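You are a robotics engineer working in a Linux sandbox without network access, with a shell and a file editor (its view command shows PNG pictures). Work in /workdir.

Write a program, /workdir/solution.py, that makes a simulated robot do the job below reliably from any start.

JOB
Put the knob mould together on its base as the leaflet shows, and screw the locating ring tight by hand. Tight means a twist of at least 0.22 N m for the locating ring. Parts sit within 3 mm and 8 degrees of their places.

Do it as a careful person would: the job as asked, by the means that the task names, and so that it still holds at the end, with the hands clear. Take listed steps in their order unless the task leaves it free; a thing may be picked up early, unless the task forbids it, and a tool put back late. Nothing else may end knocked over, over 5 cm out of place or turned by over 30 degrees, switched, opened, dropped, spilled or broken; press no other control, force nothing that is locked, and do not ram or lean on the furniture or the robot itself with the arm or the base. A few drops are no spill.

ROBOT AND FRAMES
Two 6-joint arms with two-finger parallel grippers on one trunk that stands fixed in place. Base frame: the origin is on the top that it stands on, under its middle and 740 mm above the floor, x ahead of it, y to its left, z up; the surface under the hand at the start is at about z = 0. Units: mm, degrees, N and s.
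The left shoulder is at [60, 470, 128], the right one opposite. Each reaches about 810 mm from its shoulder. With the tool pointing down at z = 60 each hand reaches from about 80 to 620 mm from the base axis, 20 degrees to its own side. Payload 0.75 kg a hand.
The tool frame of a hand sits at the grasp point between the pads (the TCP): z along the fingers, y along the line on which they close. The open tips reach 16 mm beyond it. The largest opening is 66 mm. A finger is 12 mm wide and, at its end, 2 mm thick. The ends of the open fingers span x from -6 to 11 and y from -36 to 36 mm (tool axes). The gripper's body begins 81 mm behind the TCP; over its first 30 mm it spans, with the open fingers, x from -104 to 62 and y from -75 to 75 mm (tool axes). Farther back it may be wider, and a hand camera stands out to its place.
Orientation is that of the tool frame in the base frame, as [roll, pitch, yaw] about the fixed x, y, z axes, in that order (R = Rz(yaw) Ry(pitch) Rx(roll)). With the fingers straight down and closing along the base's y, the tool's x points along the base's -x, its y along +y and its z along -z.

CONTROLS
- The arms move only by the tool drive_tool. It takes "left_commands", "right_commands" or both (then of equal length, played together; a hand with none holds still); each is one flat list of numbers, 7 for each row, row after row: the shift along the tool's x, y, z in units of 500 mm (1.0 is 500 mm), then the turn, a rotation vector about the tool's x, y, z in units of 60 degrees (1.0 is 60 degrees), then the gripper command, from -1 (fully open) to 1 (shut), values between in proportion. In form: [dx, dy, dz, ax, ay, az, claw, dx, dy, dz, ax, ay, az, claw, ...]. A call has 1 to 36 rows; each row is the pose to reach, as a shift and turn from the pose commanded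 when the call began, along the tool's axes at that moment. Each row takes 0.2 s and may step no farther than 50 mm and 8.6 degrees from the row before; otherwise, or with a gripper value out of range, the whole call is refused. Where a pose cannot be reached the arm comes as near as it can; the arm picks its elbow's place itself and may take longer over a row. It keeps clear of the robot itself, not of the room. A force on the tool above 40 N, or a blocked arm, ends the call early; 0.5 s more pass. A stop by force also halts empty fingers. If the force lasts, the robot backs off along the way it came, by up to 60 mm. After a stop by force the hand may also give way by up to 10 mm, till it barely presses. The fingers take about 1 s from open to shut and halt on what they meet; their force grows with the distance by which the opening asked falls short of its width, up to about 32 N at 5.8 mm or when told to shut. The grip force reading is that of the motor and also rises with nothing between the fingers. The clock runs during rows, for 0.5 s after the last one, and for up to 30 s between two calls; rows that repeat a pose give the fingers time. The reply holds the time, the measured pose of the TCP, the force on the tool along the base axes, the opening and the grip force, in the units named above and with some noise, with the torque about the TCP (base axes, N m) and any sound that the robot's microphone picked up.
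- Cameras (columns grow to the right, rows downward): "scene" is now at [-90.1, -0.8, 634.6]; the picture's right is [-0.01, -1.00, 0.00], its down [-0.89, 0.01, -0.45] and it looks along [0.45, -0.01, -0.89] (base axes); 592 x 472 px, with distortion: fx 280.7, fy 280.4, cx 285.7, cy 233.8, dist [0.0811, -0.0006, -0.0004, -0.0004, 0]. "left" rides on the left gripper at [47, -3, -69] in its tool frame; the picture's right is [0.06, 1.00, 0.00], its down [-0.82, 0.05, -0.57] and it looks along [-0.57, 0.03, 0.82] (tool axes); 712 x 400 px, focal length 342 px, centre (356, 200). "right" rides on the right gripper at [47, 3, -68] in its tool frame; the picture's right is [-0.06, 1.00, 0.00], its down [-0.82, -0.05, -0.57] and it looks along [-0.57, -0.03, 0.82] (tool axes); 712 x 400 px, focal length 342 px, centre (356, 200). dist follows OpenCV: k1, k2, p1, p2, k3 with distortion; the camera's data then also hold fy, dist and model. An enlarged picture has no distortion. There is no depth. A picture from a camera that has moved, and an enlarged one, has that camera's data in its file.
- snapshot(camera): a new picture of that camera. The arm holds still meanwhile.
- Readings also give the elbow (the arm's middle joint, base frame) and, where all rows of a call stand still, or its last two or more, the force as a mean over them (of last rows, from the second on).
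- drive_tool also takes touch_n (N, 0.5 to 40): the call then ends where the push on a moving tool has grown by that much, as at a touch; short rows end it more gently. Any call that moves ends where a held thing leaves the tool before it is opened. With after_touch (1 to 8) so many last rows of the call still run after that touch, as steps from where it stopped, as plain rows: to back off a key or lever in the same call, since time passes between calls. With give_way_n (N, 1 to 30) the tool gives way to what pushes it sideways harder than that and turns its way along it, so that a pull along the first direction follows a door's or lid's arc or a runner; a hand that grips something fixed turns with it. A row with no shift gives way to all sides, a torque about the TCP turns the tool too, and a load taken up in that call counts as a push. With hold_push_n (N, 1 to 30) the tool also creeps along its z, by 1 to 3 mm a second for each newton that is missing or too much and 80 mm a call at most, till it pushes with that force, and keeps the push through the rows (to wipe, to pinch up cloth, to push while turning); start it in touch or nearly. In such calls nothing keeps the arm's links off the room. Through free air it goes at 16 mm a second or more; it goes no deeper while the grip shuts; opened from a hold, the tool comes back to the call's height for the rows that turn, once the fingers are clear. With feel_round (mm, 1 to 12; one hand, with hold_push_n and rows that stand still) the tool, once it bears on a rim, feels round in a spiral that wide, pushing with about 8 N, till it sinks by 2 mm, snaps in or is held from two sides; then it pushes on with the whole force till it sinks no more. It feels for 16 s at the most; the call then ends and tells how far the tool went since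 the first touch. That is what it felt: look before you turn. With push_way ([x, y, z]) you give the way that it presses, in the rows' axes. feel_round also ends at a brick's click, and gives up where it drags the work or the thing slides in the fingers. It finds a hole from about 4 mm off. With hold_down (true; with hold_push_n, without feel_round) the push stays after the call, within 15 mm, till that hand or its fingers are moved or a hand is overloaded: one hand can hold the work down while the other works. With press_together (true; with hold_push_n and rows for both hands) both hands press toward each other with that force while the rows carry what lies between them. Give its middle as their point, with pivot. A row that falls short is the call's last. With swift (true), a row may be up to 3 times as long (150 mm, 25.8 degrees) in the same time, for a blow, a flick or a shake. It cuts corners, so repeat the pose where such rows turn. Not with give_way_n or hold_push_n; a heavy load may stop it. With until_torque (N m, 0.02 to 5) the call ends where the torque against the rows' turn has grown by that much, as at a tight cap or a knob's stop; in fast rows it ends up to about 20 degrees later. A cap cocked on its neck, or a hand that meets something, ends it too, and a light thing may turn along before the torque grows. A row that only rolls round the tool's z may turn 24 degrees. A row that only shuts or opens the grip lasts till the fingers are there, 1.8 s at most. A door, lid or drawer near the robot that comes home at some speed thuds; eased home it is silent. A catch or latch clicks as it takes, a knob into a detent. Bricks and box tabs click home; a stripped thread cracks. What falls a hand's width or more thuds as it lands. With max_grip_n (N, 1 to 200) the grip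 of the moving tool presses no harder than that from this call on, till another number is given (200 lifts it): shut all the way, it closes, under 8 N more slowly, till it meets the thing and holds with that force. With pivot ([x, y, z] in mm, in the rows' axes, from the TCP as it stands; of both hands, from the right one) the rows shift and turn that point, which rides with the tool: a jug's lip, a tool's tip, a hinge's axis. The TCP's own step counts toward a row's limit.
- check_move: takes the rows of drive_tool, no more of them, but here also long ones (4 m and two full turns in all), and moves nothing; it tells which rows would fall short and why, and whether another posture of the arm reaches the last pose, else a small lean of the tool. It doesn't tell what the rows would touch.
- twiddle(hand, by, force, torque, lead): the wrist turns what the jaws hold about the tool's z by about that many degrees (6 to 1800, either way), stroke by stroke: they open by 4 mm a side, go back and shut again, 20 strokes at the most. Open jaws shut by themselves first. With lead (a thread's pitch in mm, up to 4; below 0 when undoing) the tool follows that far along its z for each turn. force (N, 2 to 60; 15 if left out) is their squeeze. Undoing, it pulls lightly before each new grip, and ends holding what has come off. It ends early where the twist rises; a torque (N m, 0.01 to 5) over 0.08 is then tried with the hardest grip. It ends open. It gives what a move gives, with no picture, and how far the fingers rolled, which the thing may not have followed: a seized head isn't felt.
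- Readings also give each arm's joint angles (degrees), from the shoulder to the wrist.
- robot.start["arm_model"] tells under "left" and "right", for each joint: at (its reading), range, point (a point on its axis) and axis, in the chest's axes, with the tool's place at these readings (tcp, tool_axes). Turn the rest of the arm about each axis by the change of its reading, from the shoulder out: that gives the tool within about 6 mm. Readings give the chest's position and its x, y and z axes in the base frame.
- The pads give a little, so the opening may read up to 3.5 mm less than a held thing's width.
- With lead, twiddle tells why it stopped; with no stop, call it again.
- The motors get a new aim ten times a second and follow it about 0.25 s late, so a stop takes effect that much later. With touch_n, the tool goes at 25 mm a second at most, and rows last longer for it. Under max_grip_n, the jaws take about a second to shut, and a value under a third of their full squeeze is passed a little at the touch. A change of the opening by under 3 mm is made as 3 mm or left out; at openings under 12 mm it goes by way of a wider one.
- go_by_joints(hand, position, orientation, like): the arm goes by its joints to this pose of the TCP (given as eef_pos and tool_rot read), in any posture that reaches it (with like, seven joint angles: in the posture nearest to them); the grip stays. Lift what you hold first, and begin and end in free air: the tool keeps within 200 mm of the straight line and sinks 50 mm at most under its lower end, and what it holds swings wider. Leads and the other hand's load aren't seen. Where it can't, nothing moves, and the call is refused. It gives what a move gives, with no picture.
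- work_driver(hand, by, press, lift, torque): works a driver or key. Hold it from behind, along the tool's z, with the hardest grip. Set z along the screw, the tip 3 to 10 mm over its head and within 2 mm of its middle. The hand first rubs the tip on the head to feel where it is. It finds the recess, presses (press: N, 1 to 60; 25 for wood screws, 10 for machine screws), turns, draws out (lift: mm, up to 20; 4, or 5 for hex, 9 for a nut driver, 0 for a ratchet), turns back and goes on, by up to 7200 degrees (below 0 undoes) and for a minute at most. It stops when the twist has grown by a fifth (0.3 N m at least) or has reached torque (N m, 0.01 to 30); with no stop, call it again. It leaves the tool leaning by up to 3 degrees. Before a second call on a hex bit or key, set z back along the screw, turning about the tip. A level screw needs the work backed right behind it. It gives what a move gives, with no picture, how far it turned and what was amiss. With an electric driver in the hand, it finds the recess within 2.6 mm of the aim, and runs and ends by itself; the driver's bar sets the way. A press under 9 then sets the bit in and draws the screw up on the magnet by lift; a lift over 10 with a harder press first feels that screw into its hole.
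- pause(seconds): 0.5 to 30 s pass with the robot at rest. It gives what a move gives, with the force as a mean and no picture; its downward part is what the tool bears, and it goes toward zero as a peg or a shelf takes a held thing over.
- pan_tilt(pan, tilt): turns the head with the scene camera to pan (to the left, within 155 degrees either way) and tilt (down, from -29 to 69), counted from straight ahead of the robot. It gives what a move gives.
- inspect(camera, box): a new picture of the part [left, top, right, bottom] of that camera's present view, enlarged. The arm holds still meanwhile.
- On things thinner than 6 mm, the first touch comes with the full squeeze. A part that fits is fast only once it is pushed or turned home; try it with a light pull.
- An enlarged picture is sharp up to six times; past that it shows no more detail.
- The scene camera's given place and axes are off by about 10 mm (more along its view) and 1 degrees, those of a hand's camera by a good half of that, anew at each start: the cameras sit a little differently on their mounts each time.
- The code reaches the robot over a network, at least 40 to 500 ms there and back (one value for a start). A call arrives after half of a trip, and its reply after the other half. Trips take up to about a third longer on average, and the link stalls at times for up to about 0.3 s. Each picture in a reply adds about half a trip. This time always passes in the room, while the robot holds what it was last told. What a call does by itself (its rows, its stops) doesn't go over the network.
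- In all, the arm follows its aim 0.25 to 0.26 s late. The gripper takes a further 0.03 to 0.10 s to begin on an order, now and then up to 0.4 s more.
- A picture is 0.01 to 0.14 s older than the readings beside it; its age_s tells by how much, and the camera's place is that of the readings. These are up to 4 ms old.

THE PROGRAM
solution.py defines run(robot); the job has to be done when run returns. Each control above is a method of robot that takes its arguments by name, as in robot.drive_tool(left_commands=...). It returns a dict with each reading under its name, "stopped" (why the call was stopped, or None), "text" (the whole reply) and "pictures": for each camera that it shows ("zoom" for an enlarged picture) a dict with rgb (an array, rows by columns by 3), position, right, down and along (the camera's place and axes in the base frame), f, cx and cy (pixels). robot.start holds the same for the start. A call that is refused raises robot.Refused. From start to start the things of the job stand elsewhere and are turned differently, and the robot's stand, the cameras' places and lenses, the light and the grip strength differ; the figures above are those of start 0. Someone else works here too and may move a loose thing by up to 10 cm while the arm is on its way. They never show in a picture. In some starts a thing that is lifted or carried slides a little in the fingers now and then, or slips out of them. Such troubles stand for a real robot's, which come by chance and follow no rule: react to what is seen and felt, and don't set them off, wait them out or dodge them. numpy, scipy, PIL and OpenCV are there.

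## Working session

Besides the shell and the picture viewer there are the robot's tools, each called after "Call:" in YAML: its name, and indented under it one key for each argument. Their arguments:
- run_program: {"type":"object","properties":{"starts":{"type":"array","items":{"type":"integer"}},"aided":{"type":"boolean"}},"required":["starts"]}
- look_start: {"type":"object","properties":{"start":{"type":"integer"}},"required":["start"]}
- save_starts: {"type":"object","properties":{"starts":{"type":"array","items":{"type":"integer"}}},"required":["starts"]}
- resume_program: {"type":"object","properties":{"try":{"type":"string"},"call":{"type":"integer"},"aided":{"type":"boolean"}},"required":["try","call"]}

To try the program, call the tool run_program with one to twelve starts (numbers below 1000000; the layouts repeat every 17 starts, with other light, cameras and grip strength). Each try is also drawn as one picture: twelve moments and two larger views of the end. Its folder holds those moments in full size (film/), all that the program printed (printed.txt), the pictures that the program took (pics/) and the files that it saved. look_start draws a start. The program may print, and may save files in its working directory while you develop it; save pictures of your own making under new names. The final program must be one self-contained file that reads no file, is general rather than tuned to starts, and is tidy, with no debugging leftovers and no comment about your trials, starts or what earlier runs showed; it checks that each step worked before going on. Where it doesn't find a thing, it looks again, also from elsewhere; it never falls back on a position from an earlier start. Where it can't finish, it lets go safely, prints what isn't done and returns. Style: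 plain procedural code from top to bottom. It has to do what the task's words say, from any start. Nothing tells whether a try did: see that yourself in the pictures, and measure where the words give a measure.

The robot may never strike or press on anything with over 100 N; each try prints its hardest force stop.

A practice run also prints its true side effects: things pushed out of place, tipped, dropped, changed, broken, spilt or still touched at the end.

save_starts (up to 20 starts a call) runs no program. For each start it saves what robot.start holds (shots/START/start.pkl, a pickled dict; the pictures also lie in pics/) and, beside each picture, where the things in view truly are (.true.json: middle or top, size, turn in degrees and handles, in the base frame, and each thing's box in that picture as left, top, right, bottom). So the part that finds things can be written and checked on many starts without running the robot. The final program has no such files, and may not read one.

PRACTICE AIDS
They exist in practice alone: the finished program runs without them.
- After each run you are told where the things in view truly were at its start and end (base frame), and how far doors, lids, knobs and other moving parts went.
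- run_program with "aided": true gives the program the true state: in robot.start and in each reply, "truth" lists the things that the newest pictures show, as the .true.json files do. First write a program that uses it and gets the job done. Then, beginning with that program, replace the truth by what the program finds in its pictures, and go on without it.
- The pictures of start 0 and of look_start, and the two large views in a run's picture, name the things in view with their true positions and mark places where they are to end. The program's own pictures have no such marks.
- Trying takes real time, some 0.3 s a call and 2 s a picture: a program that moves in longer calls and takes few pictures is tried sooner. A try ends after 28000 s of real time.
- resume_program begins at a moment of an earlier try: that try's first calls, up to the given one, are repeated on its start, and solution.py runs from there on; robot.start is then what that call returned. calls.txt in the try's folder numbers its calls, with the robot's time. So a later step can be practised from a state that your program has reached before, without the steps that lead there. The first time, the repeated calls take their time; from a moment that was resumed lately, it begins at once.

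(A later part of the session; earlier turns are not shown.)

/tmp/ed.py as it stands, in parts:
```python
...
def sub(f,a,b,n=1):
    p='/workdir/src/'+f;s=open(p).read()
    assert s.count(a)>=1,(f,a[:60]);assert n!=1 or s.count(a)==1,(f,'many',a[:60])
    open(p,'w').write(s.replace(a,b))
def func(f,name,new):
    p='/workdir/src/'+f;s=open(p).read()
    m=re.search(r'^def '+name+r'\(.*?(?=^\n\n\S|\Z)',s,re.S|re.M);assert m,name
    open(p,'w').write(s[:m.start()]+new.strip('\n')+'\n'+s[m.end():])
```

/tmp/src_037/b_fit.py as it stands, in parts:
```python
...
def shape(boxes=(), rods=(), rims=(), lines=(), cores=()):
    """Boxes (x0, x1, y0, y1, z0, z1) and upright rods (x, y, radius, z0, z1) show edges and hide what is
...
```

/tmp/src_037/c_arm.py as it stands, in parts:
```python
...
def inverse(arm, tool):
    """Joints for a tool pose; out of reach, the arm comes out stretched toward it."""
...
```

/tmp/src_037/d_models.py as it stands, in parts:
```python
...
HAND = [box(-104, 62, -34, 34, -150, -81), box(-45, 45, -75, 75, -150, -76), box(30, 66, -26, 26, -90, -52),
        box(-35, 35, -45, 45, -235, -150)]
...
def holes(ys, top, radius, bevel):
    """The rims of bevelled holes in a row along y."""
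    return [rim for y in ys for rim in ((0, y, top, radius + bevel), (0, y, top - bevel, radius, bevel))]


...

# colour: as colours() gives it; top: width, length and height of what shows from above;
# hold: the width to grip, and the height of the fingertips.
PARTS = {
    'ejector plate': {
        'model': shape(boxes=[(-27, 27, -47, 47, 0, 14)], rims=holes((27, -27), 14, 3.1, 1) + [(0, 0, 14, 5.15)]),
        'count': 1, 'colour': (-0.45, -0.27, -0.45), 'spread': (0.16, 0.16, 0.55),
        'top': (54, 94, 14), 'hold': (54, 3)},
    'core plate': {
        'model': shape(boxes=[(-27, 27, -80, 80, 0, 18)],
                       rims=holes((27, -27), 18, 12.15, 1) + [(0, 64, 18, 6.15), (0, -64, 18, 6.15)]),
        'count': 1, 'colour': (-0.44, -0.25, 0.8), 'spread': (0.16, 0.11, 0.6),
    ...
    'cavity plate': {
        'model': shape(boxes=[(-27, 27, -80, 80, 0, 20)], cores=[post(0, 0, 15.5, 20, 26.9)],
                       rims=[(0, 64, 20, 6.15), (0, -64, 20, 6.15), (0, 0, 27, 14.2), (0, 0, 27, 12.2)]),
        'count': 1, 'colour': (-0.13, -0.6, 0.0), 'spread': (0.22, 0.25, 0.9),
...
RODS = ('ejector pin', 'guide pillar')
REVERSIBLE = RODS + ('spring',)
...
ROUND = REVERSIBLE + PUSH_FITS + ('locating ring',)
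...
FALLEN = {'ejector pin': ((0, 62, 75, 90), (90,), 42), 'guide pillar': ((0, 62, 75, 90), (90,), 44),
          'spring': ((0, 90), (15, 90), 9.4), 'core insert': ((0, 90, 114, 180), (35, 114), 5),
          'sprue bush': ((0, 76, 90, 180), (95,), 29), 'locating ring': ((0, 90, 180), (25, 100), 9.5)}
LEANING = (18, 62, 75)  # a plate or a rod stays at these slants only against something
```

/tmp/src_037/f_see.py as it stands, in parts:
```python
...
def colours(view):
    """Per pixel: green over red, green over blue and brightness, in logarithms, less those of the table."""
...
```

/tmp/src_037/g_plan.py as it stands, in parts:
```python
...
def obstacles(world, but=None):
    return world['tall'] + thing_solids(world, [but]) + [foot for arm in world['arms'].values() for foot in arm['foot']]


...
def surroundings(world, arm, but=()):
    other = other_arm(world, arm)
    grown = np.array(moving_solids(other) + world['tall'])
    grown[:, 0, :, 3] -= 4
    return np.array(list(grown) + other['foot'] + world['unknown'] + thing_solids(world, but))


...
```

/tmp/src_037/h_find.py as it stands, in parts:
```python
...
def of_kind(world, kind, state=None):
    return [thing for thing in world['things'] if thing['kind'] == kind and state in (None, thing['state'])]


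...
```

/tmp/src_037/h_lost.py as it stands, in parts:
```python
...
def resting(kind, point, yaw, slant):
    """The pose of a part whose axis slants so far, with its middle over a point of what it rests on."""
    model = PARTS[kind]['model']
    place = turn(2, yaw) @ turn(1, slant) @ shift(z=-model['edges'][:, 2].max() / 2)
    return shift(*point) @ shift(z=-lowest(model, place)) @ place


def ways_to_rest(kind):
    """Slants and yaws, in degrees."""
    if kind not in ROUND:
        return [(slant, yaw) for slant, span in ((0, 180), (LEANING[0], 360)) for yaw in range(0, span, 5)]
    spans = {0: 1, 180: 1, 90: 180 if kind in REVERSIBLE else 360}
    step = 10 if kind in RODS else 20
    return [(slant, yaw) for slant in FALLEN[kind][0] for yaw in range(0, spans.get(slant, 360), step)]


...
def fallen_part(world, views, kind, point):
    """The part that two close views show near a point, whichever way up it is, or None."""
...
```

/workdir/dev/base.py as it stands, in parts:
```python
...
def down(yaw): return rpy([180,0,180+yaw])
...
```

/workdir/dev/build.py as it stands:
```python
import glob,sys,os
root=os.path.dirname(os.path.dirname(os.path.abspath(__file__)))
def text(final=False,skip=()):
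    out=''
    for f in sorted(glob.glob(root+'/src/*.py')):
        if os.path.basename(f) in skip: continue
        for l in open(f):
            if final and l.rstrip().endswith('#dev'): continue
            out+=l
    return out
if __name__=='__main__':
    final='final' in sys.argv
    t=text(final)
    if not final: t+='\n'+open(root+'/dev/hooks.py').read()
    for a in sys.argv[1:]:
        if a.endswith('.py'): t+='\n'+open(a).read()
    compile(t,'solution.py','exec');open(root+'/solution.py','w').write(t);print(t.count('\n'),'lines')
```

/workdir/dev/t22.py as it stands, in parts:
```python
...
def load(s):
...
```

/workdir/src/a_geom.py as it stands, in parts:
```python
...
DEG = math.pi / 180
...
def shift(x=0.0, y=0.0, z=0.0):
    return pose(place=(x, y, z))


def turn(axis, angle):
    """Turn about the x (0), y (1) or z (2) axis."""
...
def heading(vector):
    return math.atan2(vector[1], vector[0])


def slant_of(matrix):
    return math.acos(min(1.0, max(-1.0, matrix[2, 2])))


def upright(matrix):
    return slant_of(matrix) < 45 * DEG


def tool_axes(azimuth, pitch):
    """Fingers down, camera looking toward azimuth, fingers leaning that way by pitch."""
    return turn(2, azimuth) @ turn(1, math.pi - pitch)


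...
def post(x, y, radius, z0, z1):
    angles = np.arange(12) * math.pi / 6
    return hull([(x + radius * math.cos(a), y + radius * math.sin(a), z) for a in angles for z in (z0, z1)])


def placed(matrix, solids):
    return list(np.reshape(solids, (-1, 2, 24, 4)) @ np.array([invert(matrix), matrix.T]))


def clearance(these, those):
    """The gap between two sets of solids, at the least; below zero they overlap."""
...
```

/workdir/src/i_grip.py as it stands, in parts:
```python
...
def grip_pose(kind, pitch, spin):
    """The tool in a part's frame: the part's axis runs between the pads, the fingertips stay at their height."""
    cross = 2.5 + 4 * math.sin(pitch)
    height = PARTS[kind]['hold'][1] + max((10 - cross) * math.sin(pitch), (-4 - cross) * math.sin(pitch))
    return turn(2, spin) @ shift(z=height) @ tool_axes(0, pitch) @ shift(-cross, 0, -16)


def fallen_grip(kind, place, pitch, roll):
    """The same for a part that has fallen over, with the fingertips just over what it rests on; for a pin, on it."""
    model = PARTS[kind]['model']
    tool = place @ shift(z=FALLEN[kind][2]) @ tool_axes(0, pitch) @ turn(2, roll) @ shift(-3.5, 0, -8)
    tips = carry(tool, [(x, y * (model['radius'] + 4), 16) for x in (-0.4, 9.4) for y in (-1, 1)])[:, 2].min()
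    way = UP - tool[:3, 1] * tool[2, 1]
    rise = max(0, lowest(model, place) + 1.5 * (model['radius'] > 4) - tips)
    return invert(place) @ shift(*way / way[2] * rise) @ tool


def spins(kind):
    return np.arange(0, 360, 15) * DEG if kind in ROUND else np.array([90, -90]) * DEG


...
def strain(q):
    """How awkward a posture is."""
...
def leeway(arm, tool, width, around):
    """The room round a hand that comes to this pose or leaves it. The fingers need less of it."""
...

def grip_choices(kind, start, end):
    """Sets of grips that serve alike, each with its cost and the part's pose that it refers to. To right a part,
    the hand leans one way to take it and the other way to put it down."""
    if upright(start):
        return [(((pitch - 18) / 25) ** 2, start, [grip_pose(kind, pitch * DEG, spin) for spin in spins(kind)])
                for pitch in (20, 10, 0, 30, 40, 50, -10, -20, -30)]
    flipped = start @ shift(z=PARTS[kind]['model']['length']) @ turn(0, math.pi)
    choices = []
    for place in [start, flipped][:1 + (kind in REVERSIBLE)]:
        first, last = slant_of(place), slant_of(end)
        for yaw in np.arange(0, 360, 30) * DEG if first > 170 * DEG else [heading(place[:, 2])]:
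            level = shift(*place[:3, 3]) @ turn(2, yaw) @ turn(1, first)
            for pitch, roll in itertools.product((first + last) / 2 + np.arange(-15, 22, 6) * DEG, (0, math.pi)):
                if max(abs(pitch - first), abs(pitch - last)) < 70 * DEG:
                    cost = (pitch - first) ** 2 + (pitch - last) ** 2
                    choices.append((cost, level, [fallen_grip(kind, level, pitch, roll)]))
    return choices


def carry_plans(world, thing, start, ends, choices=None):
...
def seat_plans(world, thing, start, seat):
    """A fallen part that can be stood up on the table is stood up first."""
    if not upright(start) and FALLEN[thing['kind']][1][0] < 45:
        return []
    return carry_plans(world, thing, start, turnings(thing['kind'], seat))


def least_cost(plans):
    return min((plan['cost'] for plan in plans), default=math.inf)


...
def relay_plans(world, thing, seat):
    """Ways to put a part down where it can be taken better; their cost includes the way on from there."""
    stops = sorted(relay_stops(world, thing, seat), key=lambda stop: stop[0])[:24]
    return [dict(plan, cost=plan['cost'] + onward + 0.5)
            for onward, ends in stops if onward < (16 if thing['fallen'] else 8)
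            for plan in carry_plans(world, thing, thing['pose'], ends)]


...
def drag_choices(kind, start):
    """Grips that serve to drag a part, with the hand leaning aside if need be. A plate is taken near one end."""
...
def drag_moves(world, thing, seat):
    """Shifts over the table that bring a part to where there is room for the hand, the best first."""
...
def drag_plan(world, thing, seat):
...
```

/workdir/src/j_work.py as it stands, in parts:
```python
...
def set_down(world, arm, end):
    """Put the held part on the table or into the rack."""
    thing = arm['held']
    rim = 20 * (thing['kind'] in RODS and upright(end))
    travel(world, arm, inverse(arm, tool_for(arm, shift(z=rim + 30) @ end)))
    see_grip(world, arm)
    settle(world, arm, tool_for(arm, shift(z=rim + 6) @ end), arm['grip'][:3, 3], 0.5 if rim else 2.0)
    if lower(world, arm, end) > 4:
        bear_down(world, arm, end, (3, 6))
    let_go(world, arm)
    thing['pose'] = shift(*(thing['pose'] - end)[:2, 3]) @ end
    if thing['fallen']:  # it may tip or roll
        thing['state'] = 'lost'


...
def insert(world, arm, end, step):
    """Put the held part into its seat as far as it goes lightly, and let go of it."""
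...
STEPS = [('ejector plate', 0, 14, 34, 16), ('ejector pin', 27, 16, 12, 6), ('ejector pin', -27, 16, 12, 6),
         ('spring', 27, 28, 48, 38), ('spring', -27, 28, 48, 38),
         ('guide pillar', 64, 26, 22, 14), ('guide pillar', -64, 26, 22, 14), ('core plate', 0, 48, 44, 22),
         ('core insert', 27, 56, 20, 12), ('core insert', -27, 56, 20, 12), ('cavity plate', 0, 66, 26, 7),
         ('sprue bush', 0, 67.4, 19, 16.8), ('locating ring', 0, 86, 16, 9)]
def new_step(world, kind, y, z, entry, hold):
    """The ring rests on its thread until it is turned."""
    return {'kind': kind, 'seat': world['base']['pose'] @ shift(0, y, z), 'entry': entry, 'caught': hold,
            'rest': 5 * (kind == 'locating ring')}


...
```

View /tmp/m.jpg

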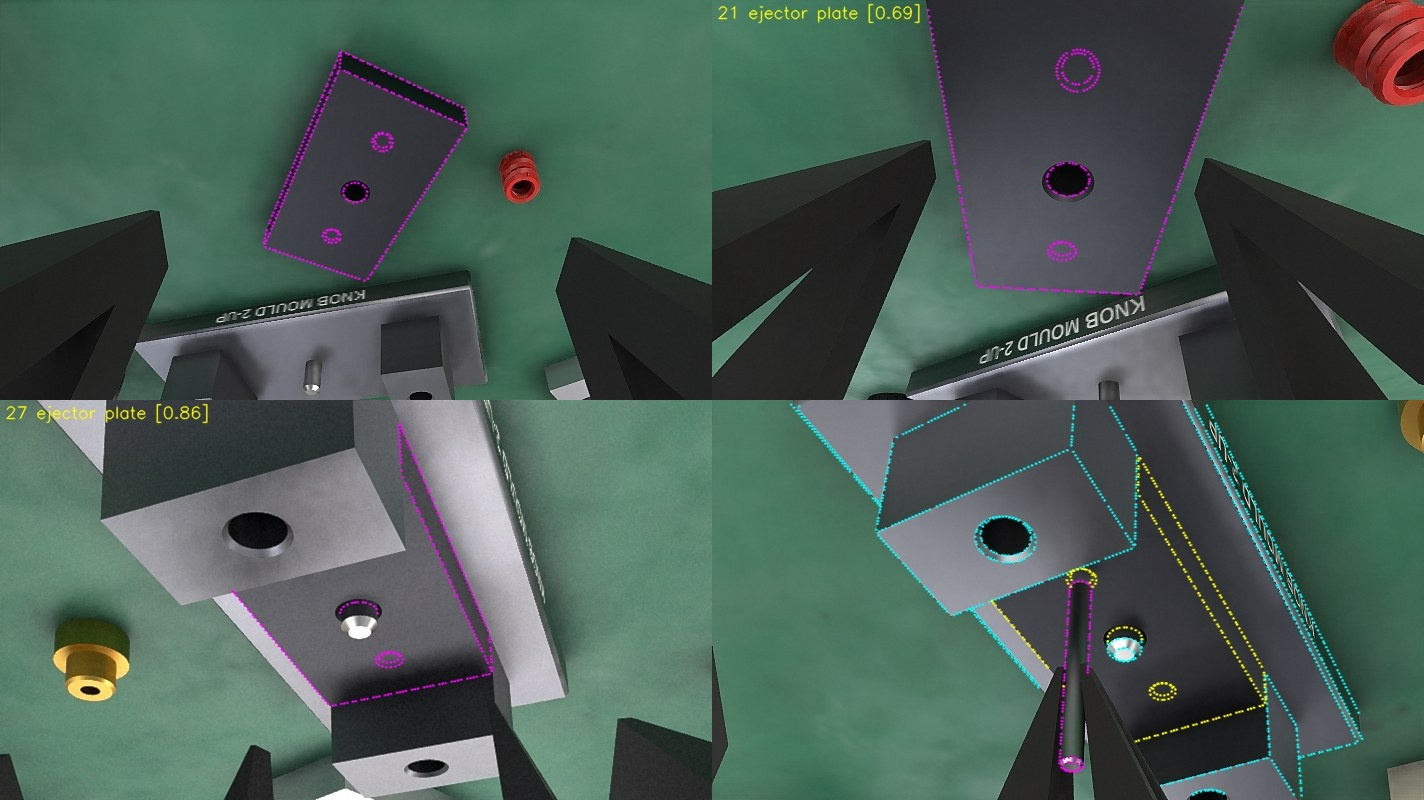

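```bash
cd /workdir && awk '/^STEP 11 /,/^STEP 12 /' runs/040_start114/out.txt | grep -E "STEP|PLAN|FALLEN|Trying|DROP|>>|fit[0-9]|MOULD" | sed 's/  */ /g' | cut -c1-120 | awk '!s[$0]++' | head -14; echo; grep -E "^STEP [0-9]|DROP|>>" runs/040_start114/out.txt | sed 's/  */ /g' | cut -c1-90 | grep -B1 -A1 ">>" | head -24; echo; awk '/^STEP 7 /,/^STEP 8 /' runs/040_start119/out.txt | grep -E "PLAN|FALLEN|Trying|DROP|>>|NOT ALL" | sed 's/  */ /g; s/NOT ALLOWED.*/NOT ALLOWED/' | cut -c1-130 | uniq -c | head -14
```

```text
STEP 11 sprue bush 2373 fit 138 cpu 224
PLAN sprue bush left 0.6 [367. 35. 1.] [288. 158. 67.] [-53. -44. 63. -7. 63. 40.] [-55. -76. 98. 2. 58. -11.]
 fit138 sprue bush sup [0.24] n [65] x [ 2.5 1.2 -0.1 0. -0.2 0. ]
 fit139 sprue bush sup [0.27] n [63] x [ 1.1 0.2 -0.9 -0. 0.2 0. ]
Trying again: the sprue bush is not where it was.
 MOULD [ 0.2 1. 1.3 0.5 -0.2 0.3] [np.float64(0.83), np.float64(0.83), np.float64(0.84), np.float64(0.25), np.float64(0.
 FALLEN sprue bush 0.46 [0.84] [388. 29. 11.] 90 -12
Trying again: no way to bring the sprue bush to its seat.
 MOULD [ 0.1 1.3 1.9 0.5 -0.2 0.3] [np.float64(0.82), np.float64(0.81), np.float64(0.81), np.float64(0.23), np.float64(0
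 MOULD [ 0.1 1.5 1.5 0.6 -0.2 0.2] [np.float64(0.81), np.float64(0.81), np.float64(0.44), np.float64(0.25), np.float64(0
 MOULD [ 0.1 1.5 1.4 0.6 -0.2 0.2] [np.float64(0.82), np.float64(0.81), np.float64(0.46), np.float64(0.25), np.float64(0
 MOULD [ 0.4 1.2 1.5 0.5 -0.3 0.3] [np.float64(0.8), np.float64(0.79), np.float64(0.79), np.float64(0.25), np.float64(0.
 MOULD [ 0.4 1.1 1.6 0.5 -0.3 0.3] [np.float64(0.8), np.float64(0.79), np.float64(0.29), np.float64(0.8), np.float64(0.2
 MOULD [-0.1 1.3 1.9 0.5 -0.2 0.3] [np.float64(0.79), np.float64(0.79), np.float64(0.34), np.float64(0.26), np.float64(0

STEP 0 ejector plate 316 fit 15 cpu 40
 >> heard: thud
DROPPED at [270. 264. 129.]
--
STEP 7 core plate 1602 fit 98 cpu 146
 >> heard: thud
DROPPED at [336. 328. 177.]
--
STEP 10 cavity plate 2103 fit 125 cpu 174
 >> heard: thud
DROPPED at [375. 245. 346.]
--
STEP 13 locating ring 2862 fit 149 cpu 396
 >> stopped in row 13 (left hand): the torque grew by the amount asked; the commanded pose

     20 NOT ALLOWED
      1 PLAN core plate left 1.1 [104. 329. 2.] [ 61. 304. 2.] [-92. -95. 140. 3. 53. 67.] [-103. -89. 134. 1. 53. 57.]
     23 NOT ALLOWED
      1 PLAN core plate left 1.0 [ 61. 304. 2.] [ 61. 254. 2.] [-118. -84. 132. 16. 58. 32.] [-113. -77. 123. 18. 59. 36.]
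      1 PLAN core plate left 0.6 [ 61. 254. 2.] [237. 8. 48.] [-81. -91. 136. -14. 43. 90.] [-68. -53. 74. -4. 60. 24.]
      1  >> heard: thud
      1 DROPPED at [114. 153. 161.]
      1 Trying again: the core plate is not between the fingers.
      1  FALLEN core plate 0.52 [0.64] [ 57. 269. 11.] 1 157
      1 PLAN core plate left 0.6 [ 58. 269. -0.] [237. 8. 48.] [-82. -94. 140. -13. 41. 81.] [-68. -53. 74. -4. 60. 24.]
      1 Trying again: the core plate is not where it was.
      1  FALLEN core plate 0.52 [0.63] [ 57. 269. 11.] 1 155
      1 PLAN core plate left 0.6 [ 57. 269. 0.] [237. 8. 48.] [-82. -94. 140. -13. 41. 81.] [-68. -53. 74. -4. 60. 24.]
      1 Trying again: the core plate is not where it was.
```

```bash
cd /workdir && awk '/^STEP 7 /,/^STEP 8 /' runs/040_start119/out.txt | grep -E "fit[0-9]" | head -3 | cut -c1-60;  python - <<'EOF'
import cv2,numpy as np,re,subprocess
t=open('/workdir/runs/040_start119/out.txt').read();t=t[t.index('STEP 7 '):];k=int(re.findall(r'fit(\d+) ',t)[0])
a=cv2.imread(f'/workdir/runs/040_start119/fit{k:03d}.jpg')[:,:712];b=cv2.imread('/workdir/runs/040_start114/fit140.jpg')[:,:712]
cv2.imwrite('/tmp/m.jpg',cv2.resize(np.hstack([a,b]),None,fx=.8,fy=.8))
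EOF
```

```text
  fit101 core plate sup [0.64] n [268 282] x [ 0.2  0.5 -0. 
  fit102 core plate sup [0.43] n [168] x [-0.  -0.8  0.6  0.
  fit103 core plate sup [0.43] n [168] x [-0.  -0.4  0.7  0.
```

View /tmp/m.jpg

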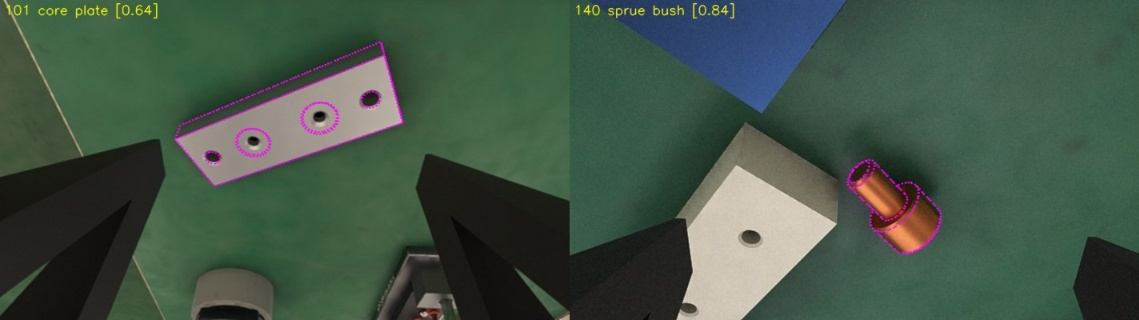

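```bash
cd /workdir && cat > dev/t54.py <<'EOF'
import sys,pickle,glob,time
sys.path.insert(0,'/workdir/dev')
import build
exec(build.text()+open('/workdir/dev/hooks.py').read())
np.set_printoptions(precision=0,suppress=True,linewidth=170)
allowed=lambda *a:True
f=sorted(glob.glob('runs/040_start114/w_11_trouble*'),key=lambda f:int(f.split('_')[-1][:-4]))[-1]
k,w=pickle.load(open(f,'rb'))
for a in w['arms'].values(): a['q']=a['home'];a['width']=60
step=new_step(w,*STEPS[k]);t=of_kind(w,step['kind'],'loose')[0]
print([s[1,:,:3].min(0) for s in w['tall'][4:5]],[ (x['kind'],x['pose'][:3,3]) for x in w['things'] if x['state']=='loose'])
print('moves',[m[:2,3] for m in itertools.islice(drag_moves(w,t,step['seat']),8)],'gap',clearance(placed(t['pose'],t['model']['solids']),obstacles(w,t)))
res=[]
for arm in w['arms'].values():
    around=surroundings(w,arm,[t])
    for n,(c,place,grips) in enumerate(drag_choices(t['kind'],t['pose'])):
        tool=place@grips[0]
        if strain(inverse(arm,tool))<99: res.append((round(leeway(arm,tool,t['opening'],around),1),arm['name'],n,round(c,1),tool[:3,2].round(1).tolist()))
print(sorted(res,key=lambda r:-r[0])[:5])
t0=time.time();p=drag_plan(w,t,step['seat']);print(p and (p['cost'],p['end'][:3,3]),time.time()-t0)
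if p:
    t['pose']=p['end'];print('then',least_cost(seat_plans(w,t,t['pose'],step['seat'])),least_cost(relay_plans(w,t,step['seat'])))
EOF
OMP_NUM_THREADS=1 python dev/t54.py | sed 's/np.float64//g; s/array//g' | cut -c1-420
```

```text
[([ 416., -126.,    0.])] [('locating ring', ([ 468., -244.,   -5.])), ('rack', ([ 350., -109.,    2.])), ('sprue bush', ([371.,  33.,  11.]))]
moves [([ 0., 50.]), ([ 0., 30.]), ([15., 26.]), ([ 0., 80.]), ([-15.,  26.]), ([26., 15.]), ([  0., 110.]), ([-26.,  15.])] gap 7.337230798171731
[(3.0, 'right', 39, 3.5, [-0.1, 0.5, -0.8]), (0.6, 'left', 47, 1.4, [-0.1, -0.2, -1.0]), (-0.3, 'right', 35, 2.7, [-0.2, 0.4, -0.9]), (-3.4, 'left', 51, 2.2, [-0.1, -0.4, -0.9]), (-4.0, 'right', 31, 1.9, [-0.2, 0.3, -0.9])]
None 0.3198425769805908
```

```bash
cd /workdir && rm -rf /tmp/src_040 && cp -r src /tmp/src_040 && cat > /tmp/e4.py <<'EOF'
import sys;sys.path.insert(0,'/workdir/dev')
from ed import sub,func
sub('d_models.py','''# colour: as colours()''','''def plate(length, thickness, rims, cores=()):
    return dict(shape(boxes=[(-27, 27, -length / 2, length / 2, 0, thickness)], rims=rims, cores=cores), radius=27)


def pillar_holes(top):
    return [rim for y in (64, -64) for rim in ((0, y, top, 6.15), (0, y, 0, 7.15))]


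# colour: as colours()''')
sub('d_models.py',"shape(boxes=[(-27, 27, -47, 47, 0, 14)], rims=holes((27, -27), 14, 3.1, 1) + [(0, 0, 14, 5.15)])",
    "plate(94, 14, holes((27, -27), 14, 3.1, 1) + [(0, 0, 14, 5.15), (0, 0, 0, 6.15)])")
sub('d_models.py',"""shape(boxes=[(-27, 27, -80, 80, 0, 18)],
                       rims=holes((27, -27), 18, 12.15, 1) + [(0, 64, 18, 6.15), (0, -64, 18, 6.15)])""",
    "plate(160, 18, holes((27, -27), 18, 12.15, 1) + pillar_holes(18))")
sub('d_models.py',"""shape(boxes=[(-27, 27, -80, 80, 0, 20)], cores=[post(0, 0, 15.5, 20, 26.9)],
                       rims=[(0, 64, 20, 6.15), (0, -64, 20, 6.15), (0, 0, 27, 14.2), (0, 0, 27, 12.2)])""",
    "plate(160, 20, pillar_holes(20) + [(0, 0, 27, 14.2), (0, 0, 27, 12.2)], [post(0, 0, 15.5, 20, 26.9)])")
sub('d_models.py',"""'locating ring': ((0, 90, 180), (25, 100), 9.5)}
LEANING = (18, 62, 75)  # a plate or a rod stays at these slants only against something
""","""'locating ring': ((0, 90, 180), (25, 100), 9.5),
          'ejector plate': ((0, 18, 90, 180), (0, 90), 7), 'core plate': ((0, 18, 90, 180), (0, 90), 9),
          'cavity plate': ((0, 18, 90, 180), (0, 90), 10)}
LEANING = (18, 62, 75)  # a plate or a rod stays at these slants only against something


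def tipped(kind, yaw, slant):
    \"\"\"The axes of a part that slants toward yaw. A plate leans sideways, but is turned over end over end.\"\"\"
    return turn(2, yaw) @ turn(1, slant) @ turn(2, math.pi / 2 * (kind not in ROUND and slant > 45 * DEG))
""")
sub('h_lost.py',"place = turn(2, yaw) @ turn(1, slant) @ shift(z=","place = tipped(kind, yaw, slant) @ shift(z=")
func('h_lost.py','ways_to_rest','''
def ways_to_rest(kind):
    """Slants and yaws, in degrees."""
    spans = {0: 1, 180: 1, 90: 180 if kind in REVERSIBLE else 360} if kind in ROUND else {0: 180, 180: 180}
    step = 10 if kind in RODS else 20 if kind in ROUND else 5
    return [(slant, yaw) for slant in FALLEN[kind][0] for yaw in range(0, spans.get(slant, 360), step)]
''')
sub('i_grip.py',"""    tool = place @ shift(z=FALLEN[kind][2]) @ tool_axes(0, pitch) @ turn(2, roll) @ shift(-3.5, 0, -8)
""","""    across = tool_axes(-math.pi / 2 * (kind not in ROUND), pitch) @ turn(2, roll)
    tool = place @ shift(z=FALLEN[kind][2]) @ across @ shift(-3.5, 0, -8)
""")
func('i_grip.py','grip_choices','''
def grip_choices(kind, start, end):
    """Sets of grips that serve alike, each with its cost and the part's pose that it refers to. To right a part,
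    the hand leans one way to take it and the other way to put it down."""
    if upright(start):
        return [(((pitch - 18) / 25) ** 2, start, [grip_pose(kind, pitch * DEG, spin) for spin in spins(kind)])
                for pitch in (20, 10, 0, 30, 40, 50, -10, -20, -30)]
    model, choices = PARTS[kind]['model'], []
    for place in [start] + ([start @ shift(z=model['length']) @ turn(0, math.pi)] if kind in REVERSIBLE else []):
        first, last, yaws = slant_of(place), slant_of(end), [heading(place[:, 2])]
        if first > 170 * DEG:
            yaws = np.arange(0, 360, 30) * DEG if kind in ROUND else [heading(place[:, 1]), heading(-place[:, 1])]
        for yaw, lean, roll in itertools.product(yaws, range(-15, 22, 6), (0, math.pi)):
            level, pitch = shift(*place[:3, 3]) @ tipped(kind, yaw, first), (first + last) / 2 + lean * DEG
            grip = fallen_grip(kind, level, pitch, roll)
            if max(abs(pitch - first), abs(pitch - last)) < 70 * DEG and clearance(placed(grip, HAND), model['solids']) > 3:
                choices.append(((pitch - first) ** 2 + (pitch - last) ** 2, level, [grip]))
    return choices
''')
sub('j_work.py',"""    if thing['fallen']:  # it may tip or roll
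        thing['state'] = 'lost'
""","""    if thing['fallen'] and thing['kind'] in ROUND:  # it may tip or roll
        thing['state'] = 'lost'
    else:
        thing['fallen'] = not upright(end)
""")
EOF
python /tmp/e4.py && python dev/lint.py | head -3; cat > dev/t55.py <<'EOF'
import sys,pickle,glob,time,re,io
sys.path.insert(0,'/workdir/dev')
import build
exec(build.text(True))
_fr=fit_rest;F=[]
def fit_rest(v,t):
    f=_fr(v,t);F.append(f);return f
files=[f for r in('040','036') for f in sorted(glob.glob(f'runs/{r}_start*/views*.pkl'))]
n=0
for f in files:
    views,t=pickle.load(open(f,'rb'))
    if 'plate' not in t['kind'] or len(views)!=2 or views[0]['f']<345 and t['pose'][2,3]<9: continue
    if '119' in f and int(re.findall(r'views(\d+)',f)[0])>6: continue
    n+=1
    if n%2!=int(sys.argv[1]): continue
    for x in t['things']:
        if x['kind'] in PARTS: x['model']=PARTS[x['kind']]['model']
    a=views[0]['arm']
    w={'things':t['things'],'tall':[],'arms':{'a':a}};F.clear();t0=time.time()
    th=fallen_part(w,views,t['kind'],t['pose'][:3,3])
    best={}
    for x in F:
        s=slant_of(x['thing']['pose'])/DEG;k='up' if s<45 else 'end' if s<135 else 'down'
        best[k]=max(best.get(k,(0,)),(round(float(x['support'][0]),2),int(x['borne'].sum())))
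    print(f[5:].replace('_start',':').replace('/views',' ').replace('.pkl',''),t['kind'][:4],th and round(slant_of(th['pose'])/DEG),[best.get(k) for k in('up','down','end')],round(time.time()-t0),flush=True)
EOF
export OMP_NUM_THREADS=1; (timeout 550 python dev/t55.py 0 > /tmp/a.txt 2>&1 & timeout 550 python dev/t55.py 1 > /tmp/b.txt 2>&1; wait); sort /tmp/a.txt /tmp/b.txt | cut -c1-100
```

```text
unused top ['run']
shadows in lags {'plate'}
2313 lines; >120: 1 >130: 0 max 124
036:71 1 ejec 180 [(0.4, 238), (0.79, 391), (0.35, 157)] 6
036:71 3 ejec 0 [(0.96, 599), (0.92, 484), (0.44, 198)] 8
036:71 4 ejec 0 [(0.98, 632), (0.92, 509), (0.43, 245)] 8
036:71 5 ejec 0 [(0.91, 574), (0.84, 453), (0.4, 213)] 8
036:89 1 core None [None, (0.27, 168), None] 3
036:89 3 core 179 [(0.84, 706), (0.85, 508), None] 6
036:89 4 cavi 1 [(0.83, 529), (0.83, 432), (0.36, 236)] 6
040:114 1 ejec 0 [(0.93, 570), (0.86, 438), None] 6
040:114 6 core 180 [(0.84, 674), (0.77, 431), None] 4
040:114 7 cavi None [None, None, None] 2
040:114 9 cavi 0 [(0.94, 576), (0.89, 436), None] 6
040:115 1 ejec None [(0.32, 183), (0.42, 176), None] 4
040:115 10 core 20 [(0.91, 717), (0.88, 477), None] 7
040:115 14 cavi 1 [(0.98, 686), (0.9, 526), None] 6
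040:115 3 ejec 1 [(0.97, 616), (0.92, 499), None] 6
040:115 8 core None [None, None, None] 2
040:116 1 ejec None [(0.3, 172), (0.34, 161), None] 4
040:116 10 cavi 0 [(0.91, 489), (0.9, 378), None] 5
040:116 11 cavi 1 [(0.92, 557), (0.9, 444), None] 5
040:116 3 ejec 0 [(0.95, 605), (0.91, 498), (0.47, 251)] 7
040:116 8 core 180 [(0.84, 633), (0.85, 434), (0.37, 217)] 7
040:116 9 cavi 0 [(0.91, 486), (0.91, 382), None] 6
040:117 1 ejec None [(0.23, 115), None, None] 2
040:117 11 core 0 [(0.92, 758), (0.9, 524), None] 8
040:117 13 cavi 0 [(0.95, 656), (0.91, 524), (0.28, 164)] 6
040:117 3 ejec 180 [(0.8, 503), (0.99, 534), (0.24, 138)] 6
040:117 9 core None [None, None, None] 2
040:118 1 ejec None [(0.33, 202), None, None] 2
040:118 22 core 0 [(0.8, 658), (0.78, 448), None] 6
040:118 24 cavi None [(0.22, 139), None, None] 2
040:118 26 cavi 0 [(0.94, 680), (0.88, 532), None] 6
040:118 3 ejec 1 [(0.96, 600), (0.91, 484), None] 7
040:119 1 ejec None [(0.28, 164), (0.33, 148), None] 3
040:119 3 ejec 179 [(0.91, 547), (0.93, 468), None] 8
040:122 1 ejec 1 [(0.93, 612), (0.93, 523), None] 7
040:122 3 core 179 [(0.84, 688), (0.85, 497), None] 6
040:122 8 cavi 1 [(0.87, 593), (0.9, 504), None] 6
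040:125 1 ejec None [None, (0.22, 87), None] 2
040:125 10 core 179 [(0.77, 642), (0.77, 458), None] 6
040:125 15 cavi 1 [(0.87, 524), (0.85, 417), (0.3, 180)] 7
040:125 3 ejec 15 [(0.91, 528), (0.9, 434), (0.37, 213)] 10
040:125 8 core 179 [(0.46, 338), (0.58, 322), None] 5
```

```bash
cd /workdir; cmp solution.py /tmp/final_037.py && echo same; wc -l solution.py src/*.py; diff -rq src /tmp/src_040; diff -r /tmp/src_037 /tmp/src_040 | wc -l; diff -r /tmp/src_040 src | wc -l; ls tries | tail -30
```

```text
same
  2276 solution.py
   124 src/a_geom.py
   181 src/b_fit.py
    97 src/c_arm.py
   123 src/d_models.py
   188 src/e_move.py
   240 src/f_see.py
   117 src/g_plan.py
   263 src/h_find.py
   216 src/h_lost.py
   228 src/i_grip.py
   566 src/j_work.py
  4619 total
Files src/d_models.py and /tmp/src_040/d_models.py differ
Files src/h_lost.py and /tmp/src_040/h_lost.py differ
Files src/i_grip.py and /tmp/src_040/i_grip.py differ
Files src/j_work.py and /tmp/src_040/j_work.py differ
70
85ls: cannot access 'tries': No such file or directory
```

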